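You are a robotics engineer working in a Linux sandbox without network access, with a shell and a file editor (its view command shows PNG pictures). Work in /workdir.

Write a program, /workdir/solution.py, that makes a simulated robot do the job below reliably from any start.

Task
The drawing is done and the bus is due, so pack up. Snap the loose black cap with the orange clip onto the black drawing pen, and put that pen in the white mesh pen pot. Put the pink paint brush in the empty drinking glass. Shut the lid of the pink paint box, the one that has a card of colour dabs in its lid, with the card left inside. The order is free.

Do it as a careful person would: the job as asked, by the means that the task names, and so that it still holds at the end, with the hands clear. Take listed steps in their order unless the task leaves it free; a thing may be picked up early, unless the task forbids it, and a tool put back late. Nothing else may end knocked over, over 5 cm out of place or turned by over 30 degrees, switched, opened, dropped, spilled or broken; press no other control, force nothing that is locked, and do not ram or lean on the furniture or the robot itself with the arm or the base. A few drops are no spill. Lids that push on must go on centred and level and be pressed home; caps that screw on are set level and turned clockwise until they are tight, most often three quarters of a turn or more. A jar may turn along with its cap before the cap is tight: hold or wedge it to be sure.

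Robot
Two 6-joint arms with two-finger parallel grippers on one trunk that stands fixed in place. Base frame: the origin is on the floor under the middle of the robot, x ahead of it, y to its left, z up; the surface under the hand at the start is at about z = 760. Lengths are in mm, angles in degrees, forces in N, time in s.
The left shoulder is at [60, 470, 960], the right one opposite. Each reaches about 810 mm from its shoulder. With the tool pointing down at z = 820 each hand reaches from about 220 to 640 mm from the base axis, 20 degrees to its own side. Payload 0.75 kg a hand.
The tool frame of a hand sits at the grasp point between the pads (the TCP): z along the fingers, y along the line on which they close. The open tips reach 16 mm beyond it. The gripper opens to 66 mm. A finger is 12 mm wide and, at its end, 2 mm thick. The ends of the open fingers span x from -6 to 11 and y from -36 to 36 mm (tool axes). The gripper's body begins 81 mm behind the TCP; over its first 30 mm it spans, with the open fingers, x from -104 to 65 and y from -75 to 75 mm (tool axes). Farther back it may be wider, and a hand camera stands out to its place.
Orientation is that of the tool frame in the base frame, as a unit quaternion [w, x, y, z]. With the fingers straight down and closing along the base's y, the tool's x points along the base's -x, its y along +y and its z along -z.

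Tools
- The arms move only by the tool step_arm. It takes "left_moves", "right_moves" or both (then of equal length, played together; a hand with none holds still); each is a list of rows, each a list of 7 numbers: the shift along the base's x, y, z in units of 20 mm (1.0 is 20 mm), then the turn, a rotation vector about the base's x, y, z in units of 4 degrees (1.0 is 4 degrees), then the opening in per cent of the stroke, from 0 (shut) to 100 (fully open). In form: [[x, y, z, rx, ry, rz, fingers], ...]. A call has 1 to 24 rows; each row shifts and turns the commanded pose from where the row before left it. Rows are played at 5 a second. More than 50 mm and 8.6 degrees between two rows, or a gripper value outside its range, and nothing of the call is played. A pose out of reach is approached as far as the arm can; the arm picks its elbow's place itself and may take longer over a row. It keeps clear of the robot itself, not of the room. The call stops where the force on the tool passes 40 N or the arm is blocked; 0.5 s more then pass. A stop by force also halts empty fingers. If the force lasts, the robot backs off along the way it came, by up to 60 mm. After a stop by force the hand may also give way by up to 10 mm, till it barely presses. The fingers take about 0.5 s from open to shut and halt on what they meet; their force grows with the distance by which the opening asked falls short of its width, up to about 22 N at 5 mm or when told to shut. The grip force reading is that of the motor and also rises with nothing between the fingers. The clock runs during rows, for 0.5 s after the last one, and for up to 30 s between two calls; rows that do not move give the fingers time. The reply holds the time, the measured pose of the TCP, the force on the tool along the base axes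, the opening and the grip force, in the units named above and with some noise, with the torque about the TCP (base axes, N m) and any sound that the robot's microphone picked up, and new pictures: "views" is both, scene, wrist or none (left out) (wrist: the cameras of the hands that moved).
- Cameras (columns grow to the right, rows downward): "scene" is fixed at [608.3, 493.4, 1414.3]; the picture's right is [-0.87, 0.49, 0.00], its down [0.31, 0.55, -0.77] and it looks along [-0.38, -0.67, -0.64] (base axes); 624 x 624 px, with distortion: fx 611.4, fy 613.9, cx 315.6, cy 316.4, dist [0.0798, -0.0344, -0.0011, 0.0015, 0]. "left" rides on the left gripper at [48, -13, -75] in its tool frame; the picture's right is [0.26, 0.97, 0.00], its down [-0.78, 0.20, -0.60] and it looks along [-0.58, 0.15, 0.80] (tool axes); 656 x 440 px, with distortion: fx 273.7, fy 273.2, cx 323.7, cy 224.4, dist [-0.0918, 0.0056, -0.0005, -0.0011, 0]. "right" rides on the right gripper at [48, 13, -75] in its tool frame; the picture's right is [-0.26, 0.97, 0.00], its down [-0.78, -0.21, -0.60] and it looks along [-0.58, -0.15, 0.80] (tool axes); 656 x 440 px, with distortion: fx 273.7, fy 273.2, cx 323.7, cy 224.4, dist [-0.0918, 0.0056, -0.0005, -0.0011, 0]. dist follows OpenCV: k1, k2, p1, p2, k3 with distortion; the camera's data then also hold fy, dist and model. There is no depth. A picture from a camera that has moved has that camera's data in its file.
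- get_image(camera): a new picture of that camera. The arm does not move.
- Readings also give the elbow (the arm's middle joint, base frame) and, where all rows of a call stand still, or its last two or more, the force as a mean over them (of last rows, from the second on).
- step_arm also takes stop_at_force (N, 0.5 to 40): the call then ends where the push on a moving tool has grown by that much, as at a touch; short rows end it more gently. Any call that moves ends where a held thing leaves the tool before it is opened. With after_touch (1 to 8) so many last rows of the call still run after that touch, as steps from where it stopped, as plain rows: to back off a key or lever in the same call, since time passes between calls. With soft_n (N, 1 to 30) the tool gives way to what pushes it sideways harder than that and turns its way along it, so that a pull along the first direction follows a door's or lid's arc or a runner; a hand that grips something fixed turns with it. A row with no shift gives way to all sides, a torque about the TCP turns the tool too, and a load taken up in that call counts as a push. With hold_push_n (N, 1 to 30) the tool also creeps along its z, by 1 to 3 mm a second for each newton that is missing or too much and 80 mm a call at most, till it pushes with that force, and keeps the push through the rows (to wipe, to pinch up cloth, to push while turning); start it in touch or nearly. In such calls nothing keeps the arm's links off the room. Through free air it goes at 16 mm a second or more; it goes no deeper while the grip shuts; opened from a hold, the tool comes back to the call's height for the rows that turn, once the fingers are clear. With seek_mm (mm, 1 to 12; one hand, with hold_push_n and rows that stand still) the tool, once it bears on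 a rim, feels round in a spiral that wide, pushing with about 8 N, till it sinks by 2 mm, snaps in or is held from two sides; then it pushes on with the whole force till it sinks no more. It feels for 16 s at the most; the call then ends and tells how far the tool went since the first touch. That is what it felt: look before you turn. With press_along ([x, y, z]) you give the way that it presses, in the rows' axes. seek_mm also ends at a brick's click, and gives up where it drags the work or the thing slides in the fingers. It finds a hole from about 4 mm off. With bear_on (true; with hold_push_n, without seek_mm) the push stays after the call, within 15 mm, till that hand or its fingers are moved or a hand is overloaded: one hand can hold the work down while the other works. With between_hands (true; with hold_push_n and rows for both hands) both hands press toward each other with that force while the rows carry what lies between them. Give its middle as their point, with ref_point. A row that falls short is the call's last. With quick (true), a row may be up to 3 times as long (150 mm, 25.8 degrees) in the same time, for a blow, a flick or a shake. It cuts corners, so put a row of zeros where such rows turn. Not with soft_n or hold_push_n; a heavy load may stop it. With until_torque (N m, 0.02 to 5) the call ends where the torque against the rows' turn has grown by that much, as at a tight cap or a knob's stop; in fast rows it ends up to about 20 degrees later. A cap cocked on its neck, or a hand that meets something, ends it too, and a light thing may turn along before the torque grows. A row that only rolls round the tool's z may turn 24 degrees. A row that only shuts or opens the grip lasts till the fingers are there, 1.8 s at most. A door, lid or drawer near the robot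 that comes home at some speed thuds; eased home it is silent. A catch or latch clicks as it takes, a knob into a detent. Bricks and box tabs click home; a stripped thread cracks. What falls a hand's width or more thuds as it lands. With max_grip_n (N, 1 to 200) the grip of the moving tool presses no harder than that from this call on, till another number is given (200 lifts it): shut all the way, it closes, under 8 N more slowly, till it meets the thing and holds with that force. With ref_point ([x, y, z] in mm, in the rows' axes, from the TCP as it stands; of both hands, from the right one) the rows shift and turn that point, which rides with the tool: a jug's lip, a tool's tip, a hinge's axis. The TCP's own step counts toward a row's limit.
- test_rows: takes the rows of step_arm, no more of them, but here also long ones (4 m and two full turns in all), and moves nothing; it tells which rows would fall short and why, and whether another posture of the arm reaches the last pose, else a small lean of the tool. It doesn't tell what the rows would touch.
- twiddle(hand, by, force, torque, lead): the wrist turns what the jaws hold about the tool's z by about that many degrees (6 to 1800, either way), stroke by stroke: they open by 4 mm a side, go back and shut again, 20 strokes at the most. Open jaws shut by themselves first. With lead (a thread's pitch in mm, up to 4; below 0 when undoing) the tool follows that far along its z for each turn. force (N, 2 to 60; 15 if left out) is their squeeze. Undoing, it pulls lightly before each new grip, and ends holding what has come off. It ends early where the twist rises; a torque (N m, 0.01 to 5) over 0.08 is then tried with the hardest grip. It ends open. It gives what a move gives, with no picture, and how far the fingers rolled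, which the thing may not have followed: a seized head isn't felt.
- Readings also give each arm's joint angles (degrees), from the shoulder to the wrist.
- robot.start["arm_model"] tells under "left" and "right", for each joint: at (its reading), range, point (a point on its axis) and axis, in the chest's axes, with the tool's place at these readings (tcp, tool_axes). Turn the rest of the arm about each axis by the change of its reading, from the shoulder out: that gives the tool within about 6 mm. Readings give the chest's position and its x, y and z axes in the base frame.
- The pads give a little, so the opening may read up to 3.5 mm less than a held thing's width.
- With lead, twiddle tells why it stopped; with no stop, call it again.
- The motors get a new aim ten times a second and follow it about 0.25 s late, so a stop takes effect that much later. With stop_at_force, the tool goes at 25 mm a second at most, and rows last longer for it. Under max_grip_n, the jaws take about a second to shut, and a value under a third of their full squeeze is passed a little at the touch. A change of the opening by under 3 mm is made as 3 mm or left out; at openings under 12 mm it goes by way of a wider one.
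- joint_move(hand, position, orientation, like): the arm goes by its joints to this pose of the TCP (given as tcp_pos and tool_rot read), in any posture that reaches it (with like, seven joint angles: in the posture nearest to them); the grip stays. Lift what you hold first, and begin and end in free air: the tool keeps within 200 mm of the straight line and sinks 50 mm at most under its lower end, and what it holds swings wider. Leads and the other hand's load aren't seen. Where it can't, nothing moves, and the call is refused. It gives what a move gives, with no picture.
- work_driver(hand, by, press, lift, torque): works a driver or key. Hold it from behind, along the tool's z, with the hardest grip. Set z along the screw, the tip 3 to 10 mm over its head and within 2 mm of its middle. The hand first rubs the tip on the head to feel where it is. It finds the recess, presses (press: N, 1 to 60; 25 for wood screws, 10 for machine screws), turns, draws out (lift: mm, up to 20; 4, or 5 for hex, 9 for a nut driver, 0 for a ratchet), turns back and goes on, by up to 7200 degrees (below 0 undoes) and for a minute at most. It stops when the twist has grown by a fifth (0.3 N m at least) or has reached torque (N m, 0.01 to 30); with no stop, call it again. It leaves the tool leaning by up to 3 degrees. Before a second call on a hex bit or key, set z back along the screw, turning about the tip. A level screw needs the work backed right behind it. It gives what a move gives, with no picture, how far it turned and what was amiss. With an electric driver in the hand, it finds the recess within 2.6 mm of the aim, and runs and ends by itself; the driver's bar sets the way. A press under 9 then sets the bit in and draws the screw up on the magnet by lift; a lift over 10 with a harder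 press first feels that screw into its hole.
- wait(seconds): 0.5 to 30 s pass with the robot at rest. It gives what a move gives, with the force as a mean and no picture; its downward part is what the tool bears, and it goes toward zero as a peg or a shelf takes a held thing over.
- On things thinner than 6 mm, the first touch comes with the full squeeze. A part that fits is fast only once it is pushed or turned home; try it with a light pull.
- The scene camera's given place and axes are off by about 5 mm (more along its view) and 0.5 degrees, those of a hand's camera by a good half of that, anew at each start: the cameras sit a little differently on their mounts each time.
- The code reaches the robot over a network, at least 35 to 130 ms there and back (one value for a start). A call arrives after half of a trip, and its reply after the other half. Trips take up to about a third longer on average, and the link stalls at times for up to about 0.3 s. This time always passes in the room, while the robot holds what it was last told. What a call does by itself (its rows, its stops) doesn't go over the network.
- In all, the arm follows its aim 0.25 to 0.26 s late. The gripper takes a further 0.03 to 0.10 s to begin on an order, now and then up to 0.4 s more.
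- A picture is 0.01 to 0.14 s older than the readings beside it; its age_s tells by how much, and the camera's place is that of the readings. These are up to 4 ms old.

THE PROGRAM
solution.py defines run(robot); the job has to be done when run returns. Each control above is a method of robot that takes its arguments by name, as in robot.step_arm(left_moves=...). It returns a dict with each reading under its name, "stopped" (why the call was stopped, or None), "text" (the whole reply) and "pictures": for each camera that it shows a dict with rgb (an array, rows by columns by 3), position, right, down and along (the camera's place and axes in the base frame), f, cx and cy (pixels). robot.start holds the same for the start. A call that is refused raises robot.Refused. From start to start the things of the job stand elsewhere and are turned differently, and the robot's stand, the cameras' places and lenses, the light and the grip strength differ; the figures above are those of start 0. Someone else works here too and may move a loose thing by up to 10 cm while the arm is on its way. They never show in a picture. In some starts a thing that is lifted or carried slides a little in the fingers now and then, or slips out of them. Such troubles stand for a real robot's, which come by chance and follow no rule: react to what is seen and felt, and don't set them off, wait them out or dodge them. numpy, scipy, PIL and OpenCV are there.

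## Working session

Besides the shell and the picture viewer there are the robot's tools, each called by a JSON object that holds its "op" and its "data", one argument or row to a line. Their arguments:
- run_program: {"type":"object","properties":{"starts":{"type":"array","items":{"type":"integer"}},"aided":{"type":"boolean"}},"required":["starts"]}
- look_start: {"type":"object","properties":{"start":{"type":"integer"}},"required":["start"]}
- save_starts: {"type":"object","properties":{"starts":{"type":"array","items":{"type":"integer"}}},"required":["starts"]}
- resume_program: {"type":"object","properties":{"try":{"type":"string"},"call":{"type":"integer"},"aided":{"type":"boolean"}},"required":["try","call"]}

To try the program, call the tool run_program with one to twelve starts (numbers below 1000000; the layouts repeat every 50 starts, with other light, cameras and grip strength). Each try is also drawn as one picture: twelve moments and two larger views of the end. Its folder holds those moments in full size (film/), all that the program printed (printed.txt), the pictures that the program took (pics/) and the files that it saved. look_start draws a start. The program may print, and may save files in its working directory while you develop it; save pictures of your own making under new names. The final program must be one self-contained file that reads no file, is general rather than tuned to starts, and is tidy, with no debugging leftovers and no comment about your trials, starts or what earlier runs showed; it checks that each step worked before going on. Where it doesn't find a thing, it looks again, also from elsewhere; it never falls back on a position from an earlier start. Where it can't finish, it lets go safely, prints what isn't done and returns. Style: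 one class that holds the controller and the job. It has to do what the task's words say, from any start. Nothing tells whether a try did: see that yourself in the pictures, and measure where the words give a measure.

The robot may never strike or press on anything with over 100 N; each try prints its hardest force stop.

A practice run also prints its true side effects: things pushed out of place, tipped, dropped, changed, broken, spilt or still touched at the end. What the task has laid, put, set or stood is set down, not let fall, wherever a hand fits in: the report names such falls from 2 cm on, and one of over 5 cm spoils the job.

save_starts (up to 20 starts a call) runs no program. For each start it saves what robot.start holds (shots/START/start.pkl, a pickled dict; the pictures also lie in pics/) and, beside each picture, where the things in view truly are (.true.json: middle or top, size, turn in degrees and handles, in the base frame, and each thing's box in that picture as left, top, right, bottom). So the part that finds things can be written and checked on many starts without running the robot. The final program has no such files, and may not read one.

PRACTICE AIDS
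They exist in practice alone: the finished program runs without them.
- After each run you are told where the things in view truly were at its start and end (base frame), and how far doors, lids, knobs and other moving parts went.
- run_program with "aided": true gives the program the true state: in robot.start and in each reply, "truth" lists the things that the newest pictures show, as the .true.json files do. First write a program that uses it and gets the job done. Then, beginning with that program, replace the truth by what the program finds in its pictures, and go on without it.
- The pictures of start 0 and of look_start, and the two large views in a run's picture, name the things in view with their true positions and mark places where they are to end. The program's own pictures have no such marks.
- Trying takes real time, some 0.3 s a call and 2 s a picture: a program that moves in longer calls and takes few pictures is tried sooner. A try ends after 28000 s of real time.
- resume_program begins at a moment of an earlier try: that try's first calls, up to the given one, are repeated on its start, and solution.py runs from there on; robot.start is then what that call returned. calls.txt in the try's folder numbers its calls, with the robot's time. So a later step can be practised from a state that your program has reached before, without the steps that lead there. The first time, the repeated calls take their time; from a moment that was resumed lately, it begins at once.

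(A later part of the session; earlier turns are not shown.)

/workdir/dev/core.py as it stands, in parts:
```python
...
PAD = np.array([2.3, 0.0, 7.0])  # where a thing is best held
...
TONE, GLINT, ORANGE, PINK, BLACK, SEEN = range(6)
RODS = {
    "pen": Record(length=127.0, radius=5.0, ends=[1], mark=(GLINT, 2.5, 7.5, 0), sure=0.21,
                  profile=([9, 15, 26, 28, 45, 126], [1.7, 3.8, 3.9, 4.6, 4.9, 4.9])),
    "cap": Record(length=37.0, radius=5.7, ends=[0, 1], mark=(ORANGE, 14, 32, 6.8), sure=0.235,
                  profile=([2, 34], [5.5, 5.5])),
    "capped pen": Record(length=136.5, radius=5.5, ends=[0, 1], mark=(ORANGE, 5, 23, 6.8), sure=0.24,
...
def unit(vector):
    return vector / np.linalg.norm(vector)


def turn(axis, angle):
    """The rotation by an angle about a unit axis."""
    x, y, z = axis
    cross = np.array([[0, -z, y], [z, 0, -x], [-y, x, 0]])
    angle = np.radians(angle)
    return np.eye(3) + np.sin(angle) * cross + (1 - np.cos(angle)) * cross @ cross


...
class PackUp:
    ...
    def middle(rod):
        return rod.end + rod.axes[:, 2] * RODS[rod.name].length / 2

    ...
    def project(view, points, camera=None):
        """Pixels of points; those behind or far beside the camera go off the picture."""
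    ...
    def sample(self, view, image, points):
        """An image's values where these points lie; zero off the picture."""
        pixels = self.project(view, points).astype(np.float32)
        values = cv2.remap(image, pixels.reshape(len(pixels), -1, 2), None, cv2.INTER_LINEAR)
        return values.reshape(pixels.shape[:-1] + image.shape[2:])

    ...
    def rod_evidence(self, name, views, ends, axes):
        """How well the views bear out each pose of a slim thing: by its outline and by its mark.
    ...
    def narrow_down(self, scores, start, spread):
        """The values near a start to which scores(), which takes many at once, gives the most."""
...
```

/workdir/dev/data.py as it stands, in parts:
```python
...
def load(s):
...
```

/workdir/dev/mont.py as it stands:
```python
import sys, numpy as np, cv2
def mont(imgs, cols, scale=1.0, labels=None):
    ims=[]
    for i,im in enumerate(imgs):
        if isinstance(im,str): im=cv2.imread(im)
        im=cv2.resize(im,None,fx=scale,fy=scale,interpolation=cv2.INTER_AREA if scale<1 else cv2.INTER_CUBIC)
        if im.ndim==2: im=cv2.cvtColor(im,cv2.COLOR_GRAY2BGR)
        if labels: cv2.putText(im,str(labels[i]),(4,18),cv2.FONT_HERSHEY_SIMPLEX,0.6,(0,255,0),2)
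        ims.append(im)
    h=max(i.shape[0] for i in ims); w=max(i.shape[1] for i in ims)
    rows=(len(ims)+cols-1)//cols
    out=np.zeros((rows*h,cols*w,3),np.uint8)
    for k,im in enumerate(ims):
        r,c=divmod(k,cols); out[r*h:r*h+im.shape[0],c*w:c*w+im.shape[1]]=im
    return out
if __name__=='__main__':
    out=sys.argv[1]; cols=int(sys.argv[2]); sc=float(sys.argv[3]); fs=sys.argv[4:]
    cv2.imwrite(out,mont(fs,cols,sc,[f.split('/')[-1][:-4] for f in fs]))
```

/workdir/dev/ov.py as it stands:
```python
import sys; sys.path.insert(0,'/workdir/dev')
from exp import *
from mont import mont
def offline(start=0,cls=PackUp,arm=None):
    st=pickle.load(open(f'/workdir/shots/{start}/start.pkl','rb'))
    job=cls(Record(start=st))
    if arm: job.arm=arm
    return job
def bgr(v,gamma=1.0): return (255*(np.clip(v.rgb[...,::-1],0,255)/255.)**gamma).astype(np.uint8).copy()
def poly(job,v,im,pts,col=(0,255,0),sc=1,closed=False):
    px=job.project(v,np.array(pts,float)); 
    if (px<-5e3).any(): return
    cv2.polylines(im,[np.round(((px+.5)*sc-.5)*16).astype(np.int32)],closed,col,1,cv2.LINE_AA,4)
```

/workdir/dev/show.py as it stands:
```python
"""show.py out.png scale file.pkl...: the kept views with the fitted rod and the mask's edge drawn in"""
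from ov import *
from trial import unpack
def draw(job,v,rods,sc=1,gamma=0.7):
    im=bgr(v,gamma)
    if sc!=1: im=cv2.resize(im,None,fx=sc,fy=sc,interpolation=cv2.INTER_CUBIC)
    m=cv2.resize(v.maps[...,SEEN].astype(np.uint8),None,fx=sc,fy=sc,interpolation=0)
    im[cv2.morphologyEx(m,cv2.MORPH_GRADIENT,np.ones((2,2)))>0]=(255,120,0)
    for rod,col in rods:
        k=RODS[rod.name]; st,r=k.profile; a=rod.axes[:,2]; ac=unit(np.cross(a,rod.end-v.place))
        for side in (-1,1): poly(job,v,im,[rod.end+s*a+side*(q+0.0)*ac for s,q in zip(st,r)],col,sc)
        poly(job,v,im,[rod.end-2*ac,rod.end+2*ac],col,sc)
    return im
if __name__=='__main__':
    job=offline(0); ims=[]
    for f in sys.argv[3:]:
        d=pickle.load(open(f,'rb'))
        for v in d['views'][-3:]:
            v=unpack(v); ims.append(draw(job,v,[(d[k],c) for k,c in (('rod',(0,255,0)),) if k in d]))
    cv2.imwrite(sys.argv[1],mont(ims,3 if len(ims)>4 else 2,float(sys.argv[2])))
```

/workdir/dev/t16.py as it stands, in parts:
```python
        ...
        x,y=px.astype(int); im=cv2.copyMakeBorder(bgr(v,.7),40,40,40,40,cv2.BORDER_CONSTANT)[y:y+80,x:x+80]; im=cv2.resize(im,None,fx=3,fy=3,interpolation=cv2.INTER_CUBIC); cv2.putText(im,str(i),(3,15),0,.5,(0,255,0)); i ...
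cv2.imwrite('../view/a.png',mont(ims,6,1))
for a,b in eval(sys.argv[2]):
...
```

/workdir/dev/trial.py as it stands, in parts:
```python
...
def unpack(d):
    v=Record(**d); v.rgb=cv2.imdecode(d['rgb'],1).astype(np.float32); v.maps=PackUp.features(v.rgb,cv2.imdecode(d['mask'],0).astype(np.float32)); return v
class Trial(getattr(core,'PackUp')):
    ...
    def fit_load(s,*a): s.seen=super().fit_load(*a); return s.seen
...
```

```bash
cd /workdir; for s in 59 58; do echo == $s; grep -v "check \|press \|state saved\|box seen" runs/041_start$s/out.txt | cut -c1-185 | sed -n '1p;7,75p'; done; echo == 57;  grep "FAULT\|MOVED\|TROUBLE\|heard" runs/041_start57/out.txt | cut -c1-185
```

```text
== 59
FAULTS [['cap', 1, 0.5, [2, 2, 10]], ['brush', 1, 0.5, [15, 2, 20]]]
118 t254 DONE shut_lid
130 t277 found cap 0.34 err [0.2 1.6 0.5] tilt 0/0 3 views
143 t311 found pen 0.29 err [0.1 0.5 0. ] tilt 90/90 3 views
143 t311   pick pen right [ 0.3  0.   0.2 -6.5 -0.7] score 29 [ 40.  47.  73.  16.  42. -61.]
149 t326   hover moved False 0.35 [0.4 1.  0. ]
153 t331     grip right 8.4 tip z 3.2 drift [ 0.2 -0.1  0.2]
155 t335   picked along 54.7 off 6.4 slant 68.8 width 8.4
155 t335   pick cap left [ 0.5  1.   1.  -0.1 -0.3] score 23 [ 51.  42.  79.   8.  46. -32.]
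160 t347   hover moved False 0.16 [ 0.1 -0.5  0. ]
163 t352     grip left 11.1 tip z 15.5 drift [ 0.4  0.1 -0.1]
165 t354   picked along 24.2 off -2.3 slant 165.0 width 11.1
165 t354   meeting (94, array([394.,  -4., 792., -62., 179.,  78., -80.]))
165 t354 FAULT slide cap [2, 2, 10]
177 t406   inspect pen 5.4 3 | was along 54.7 off 6.4 slant 68.8 err [-0.6 -1.7  0.3] tilt 1/1 | now along 56.1 off 8.6 slant 70.1 err [ 1.  -0.4  1.5] tilt 2/1
215 t504     worked over True (5) 7 7 7 7 7 (7) 8 11 14 14 16 19 (21) [-0.7 -1.2 20.8]
  [call 225 t 514.4 ] heard: snap
231 t530 DONE cap_pen
243 t552 found pot 0.50 [-1.  -1.2] 3 views
243 t552   plan_stow left None
243 t552   meeting (95, array([ 411.,  -35.,  802., -124.,  119., -128.,  -21.]))
255 t602   inspect capped pen 11.6 3 | was along 14.8 off -0.3 slant -25.0 err [-4.4  3.3  4.3] tilt 62/57 | now along 14.0 off -1.2 slant -16.7 err [1.7 1.5 0. ] tilt 57/57
270 t624     ~ SLID pen right [-31.7  -0.1   0.8] down is [0.8 0.5 0.4]
272 t630   plan_stow right (45, array([-32.,  15., 180.]))
278 t648   watcher [('left', 271, 25)]
284 t660   inspect capped pen 5.1 2 | was along 114.2 off -1.9 slant -111.3 err [ 1.8 -1.6 -3.7] tilt 15/165 | now along 113.4 off -2.9 slant -114.0 err [ 2.7 -2.1 -3.4] tilt 13/165
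284 t660   plan_stow right (44, array([-30.,  14., 180.]))
298 t676   let go right capped pen [778.0, 903.0] err [ 1.4 -1.9 -4.3] tilt 15/163
305 t684   stands in True 0.71
305 t684 DONE stow capped pen pot
316 t706 found glass 0.33 [ 2.5 -1.1] 3 views
325 t729 found brush 0.61 err [0.2 1.9 0.8] tilt 0/1 3 views
325 t729   pick brush right [1.  0.1 0.2 0.  0.4] score 38 [ 53.  44.  77.  -2.  60. 141.]
330 t744   hover moved False 0.49 [-0.5 -2.7  0. ]
334 t750     grip right 5.9 tip z 1.0 drift [-0.4  0.4 -0.2]
336 t752   picked along 120.2 off 6.2 slant -92.1 width 5.9
336 t752   plan_stow right (45, array([-20.,  17., 164.]))
336 t752 FAULT slide brush [15, 2, 20]
341 t768   watcher [('left', 350, 32)]
348 t785   inspect brush 1.8 2 | was along 105.2 off 4.2 slant -112.1 err [ 7.4 -3.9 17.3] tilt 84/76 | now along 105.3 off 3.0 slant -112.3 err [ 6.5 -3.2 17.2] tilt 84/76
350 t787   inspect brush 2.0 1 | was along 105.3 off 3.0 slant -112.3 err [ 6.4 -2.4 16.7] tilt 84/76 | now along 107.1 off 2.2 slant -114.2 err [ 6.1 -2.3 14.9] tilt 83/76
350 t787   inspect brush 2.2 1 | was along 107.1 off 2.2 slant -114.2 err [ 6.1 -2.3 14.9] tilt 83/76 | now along 107.7 off 1.6 slant -116.6 err [ 6.  -2.3 14.4] tilt 81/76
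353 t792   watcher [('left', 350, 33)]
357 t794   plan_stow right (39, array([-15.,  14., 172.]))
362 t805     ~ SLID brush right [  6.4   0.2 -19.9] down is [-0.8 -0.   0.7]
363 t806     ~ MOVED glass [-3.  1.  1.] to [475.0, -311.0, 814.0] 3
365 t808     ~ MOVED glass [ 3. -1. -1.] to [478.0, -312.0, 813.0] 0
366 t809     ~ SLID brush right [ 2.1 -0.6 -3.1] down is [-0.8 -0.1  0.7]
371 t812   let go right brush [860.0, 879.0] err [20.2 -9.8 -8. ] tilt 76/28
378 t819   stands in True 0.53
378 t819 DONE stow brush glass
== 58
FAULTS [['cap', 1, 0.7, None], ['brush', 1, 0.5, [-12, 2, -20]]]
113 t220 DONE shut_lid
124 t242 found cap 0.34 err [-0.1  1.4  0.5] tilt 0/0 3 views
134 t264 found pen 0.29 err [-0.1  1.   0. ] tilt 90/90 3 views
134 t264   pick pen right [  0.5   1.    1.  -18.   -0.1] score 18 [ 46.  43.  81. -17.  43. -33.]
139 t274   hover moved False 0.30 [-0.3 -0.7  0. ]
143 t279     grip right 8.6 tip z 1.7 drift [-0.2  0.4  0.2]
145 t282   picked along 59.5 off 5.5 slant 87.9 width 8.6
145 t282   pick cap left [ 0.4  0.5  1.  -1.2 -0.3] score 17 [ 54.  49.  65.   9.  51. -33.]
150 t295   hover moved False 0.19 [-0.5  0.4  0. ]
153 t299     grip left 11.2 tip z 15.7 drift [-0.   0.4 -0.1]
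155 t301   picked along 24.4 off 1.1 slant 164.0 width 11.2
155 t301   meeting (87, array([399., -64., 814., -99., 163.,  10., -92.]))
162 t341 FAULT drop cap left [342. -31. 991.] in look_at
  [call 163 t 343.5 ] heard: thud, thud
163 t344 TROUBLE cap_pen : Slip('the cap slipped out of the left hand')
244 t502     ~ SLID pen right [-2.4 -1.9  2.2] down is [0.5 0.8 0.5]
258 t529     ~ SLID pen right [1.2 4.2 0. ] down is [ 0.4 -0.6  0.7]
271 t554     ~ SLID pen right [ 3.3 -2.1  0.3] down is [-0.6  0.1  0.8]
298 t614     ~ SLID pen right [-1.4  0.9  3.3] down is [-0.3  0.5  0.8]
318 t663 found cap 0.38 err [ 456.2   55.7 -225.3] tilt 90/44 42 views
318 t663 TROUBLE cap_pen : Trouble('no hand reaches the cap')
332 t696 found cap 0.32 err [ 459.8   52.7 -225.3] tilt 90/44 3 views
332 t696 TROUBLE cap_pen : Trouble('no hand reaches the cap')
362 t773 found cap 0.37 err [ 416.3  118.9 -225.3] tilt 90/44 6 views
362 t773 TROUBLE cap_pen : Trouble('no hand reaches the cap')
377 t814 found cap 0.34 err [ 417.   115.7 -225.3] tilt 90/44 3 views
377 t814 TROUBLE cap_pen : Trouble('no hand reaches the cap')
393 t861 found cap 0.27 err [ 416.6  114.  -225.3] tilt 90/44 3 views
393 t861 TROUBLE cap_pen : Trouble('no hand reaches the cap')
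393 t861 FAILED cap_pen
393 t861   set down right pen
397 t886   let go right pen [759.0, 771.0] err [-0.1  0.   3.2] tilt 88/90
400 t890 DONE empty_hands
412 t916 found glass 0.37 [ 0.9 -0.4] 3 views
422 t941 found brush 0.69 err [-0.2  0.   0.8] tilt 0/1 3 views
422 t941   pick brush right [ 0.7  0.4  0.2 -0.1  0.5] score 38 [ 39.  25. 115.   5.  36. -41.]
426 t947   hover moved False 0.56 [ 0.1 -0.3  0. ]
430 t953     grip right 6.1 tip z -0.3 drift [-0.4 -0.5  0. ]
432 t955   picked along 125.5 off 4.9 slant -95.1 width 6.1
432 t955   plan_stow right (45, array([-31.,  17., 180.]))
432 t955 FAULT slide brush [-12, 2, -20]
437 t972   watcher [('left', 347, 34)]
443 t981   inspect brush 2.3 2 | was along 137.5 off 2.9 slant -75.1 err [-15.9  10.   -6.7] tilt 53/75 | now along 139.0 off 2.4 slant -96.4 err [ -4.2   2.9 -14. ] tilt 74/75
445 t983   inspect brush 2.9 1 | was along 139.0 off 2.4 slant -96.4 err [ -4.3   2.7 -13.5] tilt 74/75 | now along 140.3 off 0.7 slant 154.0 err [ 42.6 -25.6  31.9] tilt 4/75
445 t983   inspect brush 5.6 1 | was along 140.3 off 0.7 slant 154.0 err [ 42.6 -25.6  31.9] tilt 4/75 | now along 139.4 off 0.8 slant 154.3 err [ 41.9 -25.1  31.5] tilt 4/75
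448 t988   watcher [('left', 355, 31)]
452 t990   plan_stow right None
452 t990 TROUBLE stow brush glass : Trouble('the brush has turned in the fingers')
464 t1017 found glass 0.37 [ 2.4 -0.4] 3 views
464 t1017   plan_stow right (45, array([ 45.,  17., -35.]))
464 t1017   plan_stow right (45, array([121.,  17.,  16.]))
468 t1041   watcher [('left', 339, 26)]
473 t1054     ~ SLID brush right [-3.3  0.7  1. ] down is [ 0.2 -0.1  1. ]
475 t1055   inspect brush 1.6 2 | was along 139.4 off 0.8 slant 154.3 err [ 32.3 -33.7 -40.1] tilt 73/27 | now along 138.5 off 0.9 slant 153.5 err [ 32.5 -33.8 -39.1] tilt 73/27
477 t1057   inspect brush 1.7 1 | was along 138.5 off 0.9 slant 153.5 err [ 31.7 -33.6 -39. ] tilt 73/27 | now along 138.6 off 1.2 slant 153.5 err [ 31.6 -33.5 -39.1] tilt 73/27
483 t1066   inspect brush 8.1 3 | was along 138.6 off 1.2 slant 153.5 err [ 32.1 -33.9 -39.1] tilt 73/27 | now along 127.3 off 0.5 slant -99.1 err [ 2.3 -1.7  2.8] tilt 1/27
487 t1076   watcher [('left', 282, 33)]
491 t1078   plan_stow right None
491 t1078 TROUBLE stow brush glass : Trouble('the brush has turned in the fingers')
502 t1102 found glass 0.39 [0.9 1.1] 3 views
502 t1102   plan_stow right (45, array([ 33.,  17., 122.]))
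502 t1102   plan_stow right (45, array([114.,  17., 110.]))
506 t1124   watcher [('left', 333, 27)]
512 t1136   inspect brush 4.1 2 | was along 127.3 off 0.5 slant -99.1 err [-2.9 -2.5  2.9] tilt 73/75 | now along 129.5 off 4.7 slant -97.7 err [-0.3 -0.8  0.4] tilt 72/75
512 t1136   plan_stow right (45, array([108.,  17., 112.]))
518 t1146   let go right brush [771.0, 955.0] err [-1.6 -0.5  0.1] tilt 73/76
525 t1152   stands in True 0.73
525 t1152 DONE stow brush glass
== 57
FAULTS [['cap', 1, 0.8, [-4, 0, 5]], ['pen', 1, 0.5, [5, 0, -8]], ['brush', 1, 0.9, None]]
  [call 117 t 238.7 ] heard: click
153 t318 FAULT slide pen [5, 0, -8]
192 t414 FAULT slide cap [-4, 0, 5]
  [call 225 t 514.5 ] heard: snap
273 t612     ~ MOVED glass [ -8. -85.   0.] to [498.0, -376.0, 813.0] 0
316 t707 FAULT drop brush right [ 296. -483. 1049.] in make_way
  [call 317 t 709.0 ] heard: thud, thud
317 t709 TROUBLE stow brush glass : Slip('the brush slipped out of the right hand')
487 t1058 TROUBLE stow brush glass : Trouble('the brush was not found')
625 t1330 TROUBLE stow brush glass : Trouble('the brush was not found')
768 t1615 TROUBLE stow brush glass : Trouble('the brush was not found')
909 t1885 TROUBLE stow brush glass : Trouble('the brush was not found')
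1049 t2154 TROUBLE stow brush glass : Trouble('the brush was not found')
```

```bash
cd /workdir/dev && export OMP_NUM_THREADS=1 && cat > t19.py <<'E'
from ov import *
from trial import unpack
from show import draw
import glob
job=offline(0); ims=[]
fs=sorted(glob.glob('../runs/03[238]_*/v*_inspect_brush.pkl'))
for f in fs:
    d=pickle.load(open(f,'rb')); v=unpack(d['views'][0]); b=d['before']
    pts=b.end+np.linspace(3,141,12)[:,None]*b.axes[:,2]
    seen=[int(job.sample(unpack(w),unpack(w).maps,pts[None])[0,:,SEEN].sum()) for w in d['views']]
    im=draw(job,v,[]); cv2.putText(im,'%s %s'%(f.split('/')[2][4:],seen),(5,30),0,1,(0,255,0),2); ims.append(im)
    print(f.split('/')[2],seen,round(np.linalg.norm(v.place-pts[3])),'up %.2f'%-v.axes[2,1],end=' | ')
cv2.imwrite('../view/a.png',mont(ims,5,.55))
E
python3 t19.py
```

```text
032_start1 [10, 4] 332 up 0.15 | 032_start13 [10, 4] 259 up 0.09 | 032_start17 [10, 4] 260 up -0.42 | 032_start22 [10, 0] 227 up -0.89 | 032_start27 [10, 1] 256 up -0.96 | 032_start7 [9, 1] 271 up -0.55 | 033_start10 [9, 4] 219 up -0.94 | 033_start11 [11, 1] 257 up -0.86 | 033_start12 [10, 0] 235 up -0.03 | 033_start14 [10, 0] 264 up 0.12 | 033_start15 [10, 4] 317 up -0.42 | 033_start3 [8, 5] 255 up -0.89 | 033_start4 [6, 4] 265 up -0.11 | 033_start6 [10, 3] 257 up -0.52 | 033_start8 [8, 2] 347 up -0.52 | 033_start9 [6, 1] 350 up -0.97 | 038_start18 [7, 0] 268 up -0.15 | 038_start19 [9, 4] 345 up -0.50 | 038_start20 [7, 1] 269 up -0.17 | 038_start21 [3, 1] 347 up -0.08 | 038_start23 [10, 4] 232 up -0.99 | 038_start24 [9, 1] 249 up 0.48 | 038_start25 [8, 0] 254 up -0.23 | 038_start26 [7, 4] 252 up 0.15 | 038_start29 [7, 1] 246 up 0.03 | 
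```

View /workdir/view/a.png

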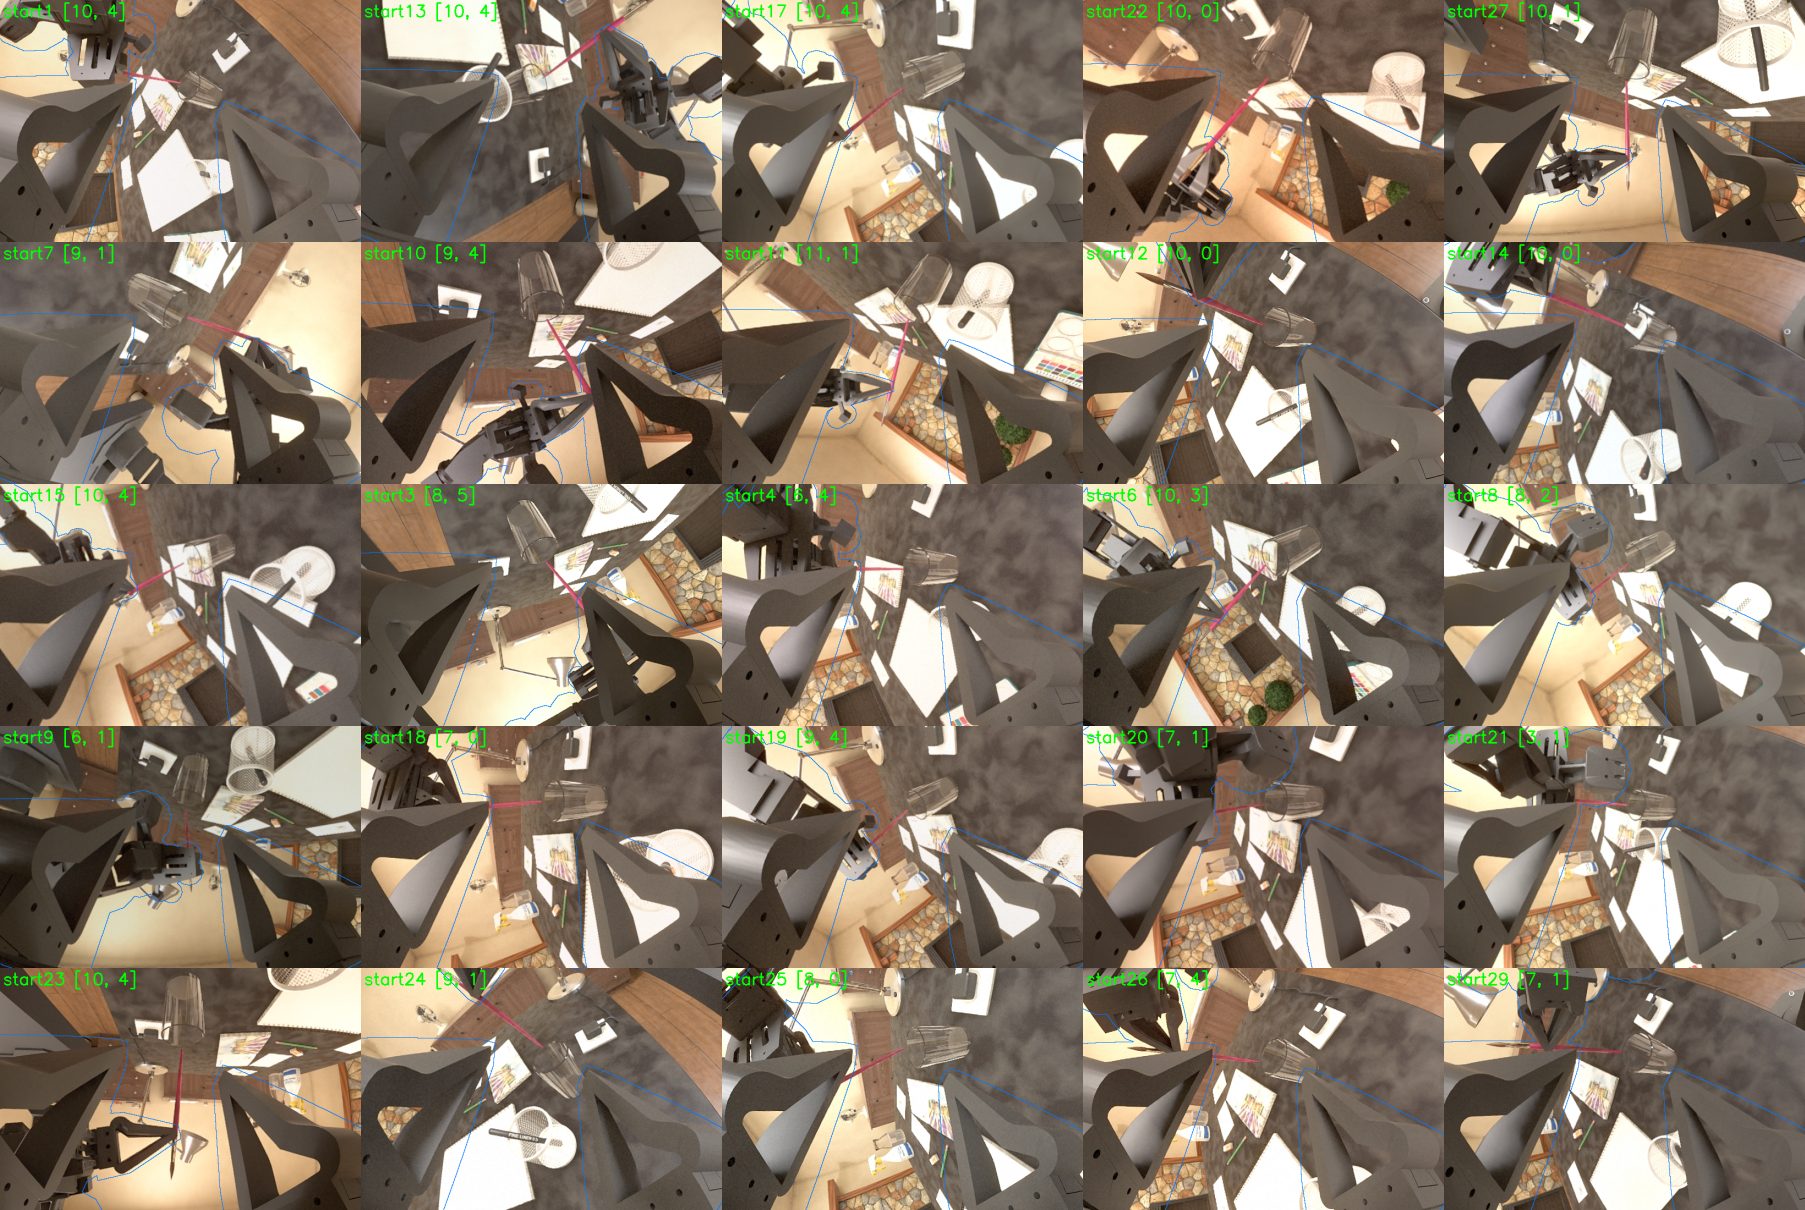

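```bash
cd /workdir/dev && export OMP_NUM_THREADS=1 && cat > t20.py <<'E'
from ov import *
from trial import unpack
import glob, core
class V(PackUp):
    gain=5; chance=.1
    def rod_support(self, name, views, ends, axes):
        outline, outline_most, mark, mark_most = self.rod_evidence(name, views, ends, axes)
        return outline - 0.2 * outline_most + self.gain * (mark - self.chance * mark_most)
ERR=[[0,0,0],[15,2,20],[-12,2,-20],[8,0,-10]]
def go(a):
    f,gain,chance=a
    job=offline(0,V); job.gain,job.chance=gain,chance
    d=pickle.load(open(f,'rb')); vs=[unpack(w) for w in d['views']]; l=d['load']; tcp,ax=d['pose']; out=[]
    first=(PAD-l.end)@l.axes[:,2]>RODS[l.name].length/2
    foot=lambda r:r.end+(0 if first else RODS[l.name].length)*r.axes[:,2]
    for how in ERR:
        a=l.axes[:,2]; R=turn(Y,how[2]); w=Record(name=l.name,axes=R@l.axes,end=PAD+R@(l.end-PAD+how[0]*a+how[1]*np.cross(Y,a)))
        r=job.fit_load(w,tcp,ax,vs); e=foot(r)-foot(d['before']); out.append((np.linalg.norm(e[:2]),abs(e[2]),r.score))
    return out
if __name__=='__main__':
    from multiprocessing import Pool
    fs=[f for f in sorted(glob.glob('../runs/03[238]_*/v*_inspect_%s.pkl'%sys.argv[1])) if len(pickle.load(open(f,'rb'))['views'])==2]
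    for gain,chance in eval(sys.argv[2]):
        r=np.array(Pool(2).map(go,[(f,gain,chance) for f in fs]))
        print('gain',gain,chance)
        for i,how in enumerate(ERR): print('  ',how,'level',np.sort(r[:,i,0]).round().astype(int)[[12,18,21,-3,-2,-1]],'z',np.sort(r[:,i,1]).round().astype(int)[[12,18,21,-3,-2,-1]],'score min/med',r[:,i,2].min().round(1),np.median(r[:,i,2]).round(1),'bad scores',r[:,i,2][r[:,i,0]>18].round(1),flush=True)
E
time timeout 570 python3 t20.py brush "[(5,.1),(20,.1),(20,.25),(40,.25)]"
```

```text
gain 5 0.1
   [0, 0, 0] level [ 5 14 16 16 18 27] z [ 2  4  6  8 10 11] score min/med 3.5 7.4 bad scores [3.5 6.6]
   [15, 2, 20] level [14 24 37 40 43 44] z [ 7 12 13 13 14 15] score min/med 1.8 5.4 bad scores [3.4 5.9 2.  1.8 2.5 2.2 3.  4.8 3.9]
   [-12, 2, -20] level [ 6 16 47 48 50 53] z [10 12 14 14 16 19] score min/med 1.3 6.3 bad scores [2.3 1.3 3.7 3.1 7.3]
   [8, 0, -10] level [ 5 15 20 21 22 27] z [ 4  7 10 11 11 14] score min/med 2.2 6.5 bad scores [6.5 5.5 7.5 4.4 6.4]
gain 20 0.1
   [0, 0, 0] level [ 4 14 16 16 20 27] z [ 2  4  5  6 11 11] score min/med 5.3 14.9 bad scores [ 8.2 16.6]
   [15, 2, 20] level [ 7 17 32 42 43 46] z [ 4 10 12 13 14 17] score min/med 2.6 12.9 bad scores [ 5.5  3.9  5.   4.8 13.3]
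   [-12, 2, -20] level [ 4 14 16 17 20 28] z [ 5 11 14 14 15 16] score min/med 2.9 13.8 bad scores [ 6.3 17. ]
   [8, 0, -10] level [ 4 14 16 17 22 27] z [ 3  5  5 10 11 11] score min/med 3.8 14.4 bad scores [ 7.4 16.4]
gain 20 0.25
   [0, 0, 0] level [ 4 14 16 16 20 27] z [ 2  4  5  6 11 11] score min/med 4.6 12.7 bad scores [ 6.2 14.1]
   [15, 2, 20] level [ 5 16 23 28 32 41] z [ 4 11 12 13 13 13] score min/med 1.7 10.9 bad scores [ 3.8  3.3  4.  10.9]
   [-12, 2, -20] level [ 4 14 16 16 20 28] z [ 5 12 14 14 14 15] score min/med 2.1 11.6 bad scores [ 4.2 14.4]
   [8, 0, -10] level [ 4 15 16 17 23 27] z [ 2  4  5  5 11 11] score min/med 3.1 12.4 bad scores [ 5.6 14. ]
gain 40 0.25
   [0, 0, 0] level [ 4 13 16 16 21 27] z [ 2  4  6  9 10 12] score min/med 6.3 20.8 bad scores [10.  25.3]
   [15, 2, 20] level [ 7 17 21 32 38 84] z [  3   8  11  13  30 129] score min/med 4.0 19.0 bad scores [ 4.   5.1  6.6 20.2]
   [-12, 2, -20] level [ 4 14 17 17 20 28] z [ 4  9 12 12 14 15] score min/med 3.9 20.1 bad scores [ 6.8 25.3]
   [8, 0, -10] level [ 4 13 16 16 23 27] z [ 2  5  6 10 12 13] score min/med 4.8 20.4 bad scores [ 7.8 25.1]
real	1m57.687s
user	3m1.039s
sys	0m23.308s
```

```bash
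cd /workdir/dev && export OMP_NUM_THREADS=1 && cat > t21.py <<'E'
from t20 import *
from show import draw
fs=[f for f in sorted(glob.glob('../runs/03[238]_*/v*_inspect_%s.pkl'%sys.argv[1])) if len(pickle.load(open(f,'rb'))['views'])==2]
job=offline(0,V); job.gain,job.chance=20,.25; ims=[]
for f in fs:
    d=pickle.load(open(f,'rb')); vs=[unpack(w) for w in d['views']]; l=d['load']; tcp,ax=d['pose']
    r=job.fit_load(l,tcp,ax,vs); b=d['before']; e=r.end-b.end; s=unit(job.middle(b)-vs[0].place)
    t=d['truth']['brush'][0]
    print(f.split('/')[2],'sight.closing %.2f'%abs(s@ax[:,1]),'foot moved',np.round(e),'along sight %.0f'%(e@s),'score %.0f'%r.score,'mid err was',np.round(job.middle(b)-t),'now',np.round(job.middle(r)-t))
    if np.linalg.norm(e[:2])>13:
        for v in vs:
            im=draw(job,v,[(b,(0,255,0)),(r,(0,255,255))],2); x,y=(2*job.project(v,(b.end+60*b.axes[:,2])[None])[0]).astype(int)
            ims.append(cv2.copyMakeBorder(im,150,150,150,150,0)[y:y+300,x:x+300] if v is vs[0] else cv2.resize(im[:600,350:950],(300,300)))
cv2.imwrite('../view/a.png',mont(ims,6,1))
E
python3 t21.py brush
```

```text
032_start1 sight.closing 0.50 foot moved [ 9. -4. -3.] along sight 9 score 13 mid err was [-0. -0.  0.] now [ 5. -2. -1.]
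032_start13 sight.closing 0.91 foot moved [5. 5. 1.] along sight -3 score 20 mid err was [ 0. -1. -3.] now [ 3.  1. -1.]
032_start17 sight.closing 0.75 foot moved [15. -3. -1.] along sight 11 score 11 mid err was [-3. -1.  0.] now [ 7. -4.  0.]
032_start22 sight.closing 0.14 foot moved [-9.  8.  3.] along sight -12 score 18 mid err was [ 4. -2.  3.] now [-2.  2.  6.]
032_start27 sight.closing 0.96 foot moved [-2. -2. -2.] along sight 1 score 15 mid err was [ 5.  1. -0.] now [ 3. -2. -1.]
032_start7 sight.closing 0.73 foot moved [14. -7. -3.] along sight 10 score 10 mid err was [-3. -2.  0.] now [ 7. -6. -2.]
033_start10 sight.closing 0.92 foot moved [ 2.  5. -2.] along sight -1 score 24 mid err was [ 2. -2.  1.] now [ 3. -1. -1.]
033_start11 sight.closing 0.97 foot moved [ 1.  4. -4.] along sight -1 score 16 mid err was [ 1. -1.  3.] now [ 2.  1. -0.]
033_start12 sight.closing 0.70 foot moved [ 3.  0. -1.] along sight 2 score 17 mid err was [-1. -2. -1.] now [ 2. -2. -2.]
033_start14 sight.closing 0.48 foot moved [ 10.  -8. -10.] along sight 12 score 11 mid err was [ 0. -1.  3.] now [ 8. -7. -7.]
033_start15 sight.closing 0.65 foot moved [-0.  3.  4.] along sight -4 score 15 mid err was [1. 0. 1.] now [0. 2. 6.]
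033_start3 sight.closing 0.28 foot moved [ 0. -1. -1.] along sight 1 score 21 mid err was [ 2. -0.  0.] now [ 2. -1. -0.]
033_start4 sight.closing 0.43 foot moved [ 13.  -8. -11.] along sight 16 score 12 mid err was [ 0. -0. -0.] now [ 3. -2. -8.]
033_start6 sight.closing 0.97 foot moved [0. 1. 2.] along sight -0 score 19 mid err was [ 1. -2. -0.] now [ 2. -0.  1.]
033_start8 sight.closing 0.51 foot moved [-3.  1. -3.] along sight -2 score 6 mid err was [ 1. -1.  3.] now [-1. -1.  0.]
033_start9 sight.closing 0.51 foot moved [ 2. -1. -0.] along sight 2 score 5 mid err was [ 1. -0. -3.] now [ 1. -1. -3.]
038_start18 sight.closing 0.56 foot moved [-1.  2. -0.] along sight -2 score 9 mid err was [ 3. -1.  1.] now [ 4. -1. -0.]
038_start19 sight.closing 0.44 foot moved [ 16. -11.  -8.] along sight 18 score 4 mid err was [ 1. -1.  0.] now [ 6. -5. -5.]
038_start20 sight.closing 0.44 foot moved [ 0. -0.  0.] along sight 1 score 7 mid err was [ 3. -1. -0.] now [ 4. -2. -0.]
038_start21 sight.closing 0.24 foot moved [ 6. -7. -4.] along sight 10 score 8 mid err was [ 1.  0. -1.] now [ 3. -2. -4.]
038_start23 sight.closing 0.90 foot moved [-1. -0. -2.] along sight 0 score 21 mid err was [ 1. -1.  1.] now [ 2. -1. -2.]
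038_start24 sight.closing 0.69 foot moved [ 2. -1. -2.] along sight 2 score 14 mid err was [ 0. -0. -0.] now [ 1. -1. -1.]
038_start25 sight.closing 0.74 foot moved [ 1. -0. -1.] along sight 1 score 10 mid err was [1. 1. 1.] now [ 4. -0. -0.]
038_start26 sight.closing 0.76 foot moved [26. -5. -5.] along sight 16 score 14 mid err was [-6. -1.  2.] now [ 4. -3. -1.]
038_start29 sight.closing 0.76 foot moved [16. -3. -5.] along sight 10 score 9 mid err was [-4. -0.  0.] now [ 3. -2. -3.]
```

View /workdir/view/a.png

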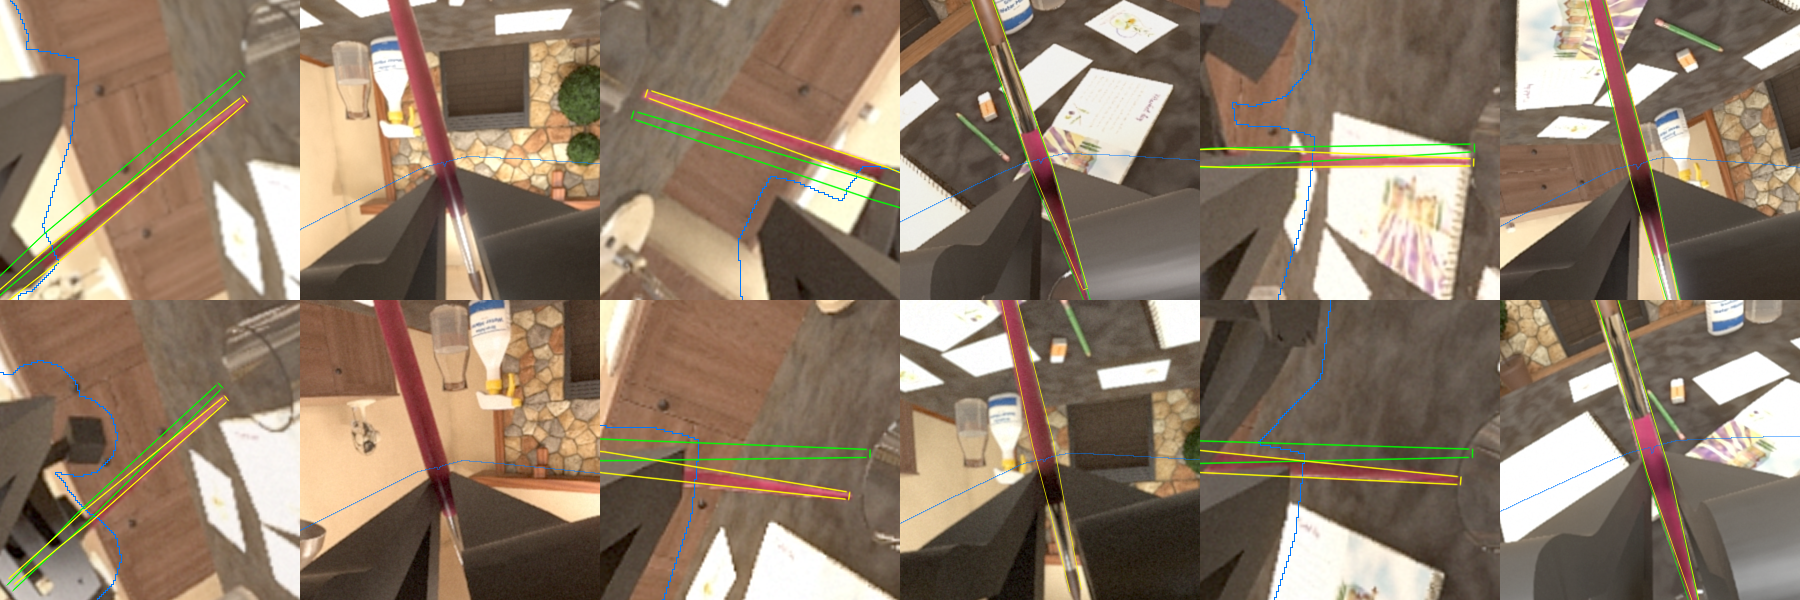

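```bash
cd /workdir/dev && export OMP_NUM_THREADS=1 && cat > t22.py <<'E'
from ov import *
from trial import unpack
import glob, core
class V(PackUp):
    def rod_support(self, name, views, ends, axes):
        outline, outline_most, mark, mark_most = self.rod_evidence(name, views, ends, axes)
        return outline - 0.2 * outline_most + self.gain * (mark - self.chance * mark_most)
    def fit_load(self, load, tcp, axes, views, hand):
        axis = load.axes[:, 2]
        along = (PAD - load.end) @ axis
        own=[v for v in views if v.camera==hand]; others=[v for v in views if v.camera!=hand]
        def poses(values):
            swivel = Rotation.from_rotvec(values[:, 3:4] * Y, degrees=True).as_matrix()
            pivot = load.end * [1, 0, 1] + along * axis + values[:, 1:3] @ [np.cross(Y, axis), Y]
            ends = pivot - (along + values[:, :1]) * (swivel @ axis)
            return tcp + ends @ axes.T, axes @ swivel @ load.axes
        def scores(values):
            ends,turned=poses(values)
            return (self.rod_support(load.name, own, ends, turned)+self.rod_support(load.name, others, ends+values[:,4:]*axes[:,1], turned)
                    - self.prior * np.log1p((values[:,:4] / [2, 1.5, 0.5, 3]) ** 2).sum(1)-self.quad*((values[:,:4]/[15,5,1.5,40])**2).sum(1)-0.5*(values[:,4]/(self.nuis+1e-3))**2*(self.nuis>0))
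        spreads = np.array([[1.5, 1, 0.5, 2.5,self.nuis], [4, 2, 0.5, 6,self.nuis], [12, 5, 0.5, 18,self.nuis], [4, 2, 0.5, 60,self.nuis]])
        tries = self.random.normal(size=(6000, 5)) * np.tile(spreads, (1500, 1))
        values = np.vstack([self.narrow_down(scores, start, [2, 0.7, 0.4, 1.5,self.nuis/3])
                            for start in tries[np.argsort(-scores(tries))[:3]]])
        best = scores(values).argmax()
        ends, turned = poses(values)
        return Record(name=load.name, end=ends[best], axes=turned[best], score=scores(values)[best])
ERR=[[0,0,0],[15,2,20],[-8,0,-12]]
def go(a):
    f,p=a
    job=offline(0,V); job.gain,job.chance,job.nuis,job.prior,job.quad=p
    d=pickle.load(open(f,'rb')); vs=[unpack(w) for w in d['views']]; l=d['load']; tcp,ax=d['pose']; out=[]
    hand=min(vs,key=lambda v:np.linalg.norm(v.place-tcp)).camera
    first=(PAD-l.end)@l.axes[:,2]>RODS[l.name].length/2
    foot=lambda r:r.end+(0 if first else RODS[l.name].length)*r.axes[:,2]
    mid=lambda r:r.end+r.axes[:,2]*73 if r.name=='capped pen' else job.middle(r)
    t=d['truth'][l.name][0]
    for how in ERR:
        a=l.axes[:,2]; R=turn(Y,how[2]); w=Record(name=l.name,axes=R@l.axes,end=PAD+R@(l.end-PAD+how[0]*a+how[1]*np.cross(Y,a)))
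        r=job.fit_load(w,tcp,ax,vs,hand)
        if not any(how): r0=r
        e=foot(r)-foot(r0 if any(how) else d['before']); out.append((np.linalg.norm(e[:2]),abs(e[2]),r.score,np.linalg.norm(mid(r)-t)))
    return out
if __name__=='__main__':
    from multiprocessing import Pool
    fs=[f for f in sorted(glob.glob('../runs/03[238]_*/v*_inspect_%s.pkl'%sys.argv[1])) if len(pickle.load(open(f,'rb'))['views'])==int(sys.argv[3])]
    q=lambda x:np.r_[np.percentile(x,[50,75]),np.sort(x)[-3:]].round().astype(int)
    for p in eval(sys.argv[2]):
        r=np.array(Pool(2).map(go,[(f,p) for f in fs]))
        print(p,len(fs))
        for i,how in enumerate(ERR): print('  ',how,'mid',q(r[:,i,3]),'level',q(r[:,i,0]),'z',q(r[:,i,1]),'score',r[:,i,2].min().round(1),np.median(r[:,i,2]).round(1),'bad',r[:,i,2][r[:,i,0]>15].round(1),flush=True)
E
time timeout 570 python3 t22.py brush "[(20,.25,0,.3,0),(20,.25,2,.3,0),(20,.25,2,.3,.5),(20,.25,3,.5,.5),(30,.25,3,.3,.5)]" 2;  timeout 300 python3 t22.py cappedpen "[(5,.1,0,.3,0),(5,.1,2,.3,.5)]" 2
```

```text
(20, 0.25, 0, 0.3, 0) 25
   [0, 0, 0] mid [ 4  6 10 11 13] level [ 4 13 17 20 27] z [ 2  4  8 10 11] score 4.1 12.9 bad [11.1 12.6  4.1 14.1  8.8]
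   [15, 2, 20] mid [ 7 12 17 17 18] level [ 1  5 24 34 42] z [ 1 12 13 15 16] score 1.7 10.6 bad [3.8 2.2 1.7 4.2]
   [-8, 0, -12] mid [ 7 10 12 13 14] level [1 2 2 4 4] z [ 1  8 11 12 13] score 2.7 11.8 bad []
(20, 0.25, 2, 0.3, 0) 25
   [0, 0, 0] mid [ 3  5  7 10 11] level [ 4 11 14 17 26] z [2 3 4 5 9] score 4.6 13.4 bad [14.5  8.8]
   [15, 2, 20] mid [ 7 11 16 18 19] level [ 1  3 14 24 34] z [ 1  9 13 14 16] score 1.7 10.0 bad [15.2  4.1]
   [-8, 0, -12] mid [ 7  9 10 11 14] level [1 3 4 6 7] z [ 3  8 10 12 13] score 2.7 12.1 bad []
(20, 0.25, 2, 0.3, 0.5) 25
   [0, 0, 0] mid [3 5 7 7 8] level [ 4 11 14 17 26] z [1 3 4 5 8] score 4.6 13.4 bad [14.4  8.7]
   [15, 2, 20] mid [ 7 15 18 19 21] level [ 2 14 24 31 42] z [ 6 12 15 15 21] score 1.6 9.4 bad [15.1  3.7  1.9  1.6  3.8]
   [-8, 0, -12] mid [ 6  9 11 11 13] level [ 1  3  7  8 12] z [ 5  8 11 12 13] score 1.8 12.0 bad []
(20, 0.25, 3, 0.5, 0.5) 25
   [0, 0, 0] mid [3 4 4 6 6] level [ 4  7 12 16 24] z [1 2 3 3 4] score 4.5 13.4 bad [14.1  8. ]
   [15, 2, 20] mid [10 16 19 20 21] level [ 3 19 35 40 41] z [ 9 13 16 16 20] score 1.3 8.5 bad [15.   3.4  4.1  1.3  1.5  1.8  3.4  3. ]
   [-8, 0, -12] mid [ 7  9 11 11 12] level [ 3  4 10 27 28] z [ 7  9 10 12 13] score 1.2 11.3 bad [1.2 3.2]
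(30, 0.25, 3, 0.3, 0.5) 25
   [0, 0, 0] mid [3 5 5 6 7] level [ 5  7 13 17 24] z [2 2 4 4 6] score 5.4 17.8 bad [20.6 11.6]
   [15, 2, 20] mid [ 4  8 15 18 19] level [ 2  4 24 28 40] z [ 1  6 13 14 17] score 1.7 13.5 bad [20.5  1.7  6.1  4.9]
   [-8, 0, -12] mid [ 5  8 10 10 11] level [ 2  3  5 12 12] z [ 2 10 12 12 14] score 3.2 16.6 bad []
(5, 0.1, 0, 0.3, 0) 25
   [0, 0, 0] mid [4 4 6 6 8] level [ 2  4 10 12 15] z [1 1 2 2 3] score 3.5 8.6 bad []
   [15, 2, 20] mid [ 4  9 12 13 14] level [1 3 4 5 5] z [ 2  8 14 15 17] score 1.0 6.5 bad []
   [-8, 0, -12] mid [ 5  6  9 10 10] level [0 2 3 3 5] z [1 4 9 9 9] score 2.4 7.1 bad []
(5, 0.1, 2, 0.3, 0.5) 25
   [0, 0, 0] mid [3 4 5 6 6] level [ 2  4 10 13 14] z [1 1 2 3 4] score 3.3 8.4 bad []
   [15, 2, 20] mid [ 4 11 14 14 15] level [ 1  3  7  9 10] z [ 3  9 14 15 16] score 0.9 5.4 bad []
   [-8, 0, -12] mid [ 5  7  9  9 14] level [1 1 3 3 4] z [ 1  4  9  9 10] score 1.5 6.7 bad []
real	1m52.240s
user	2m54.980s
sys	0m22.683s
```

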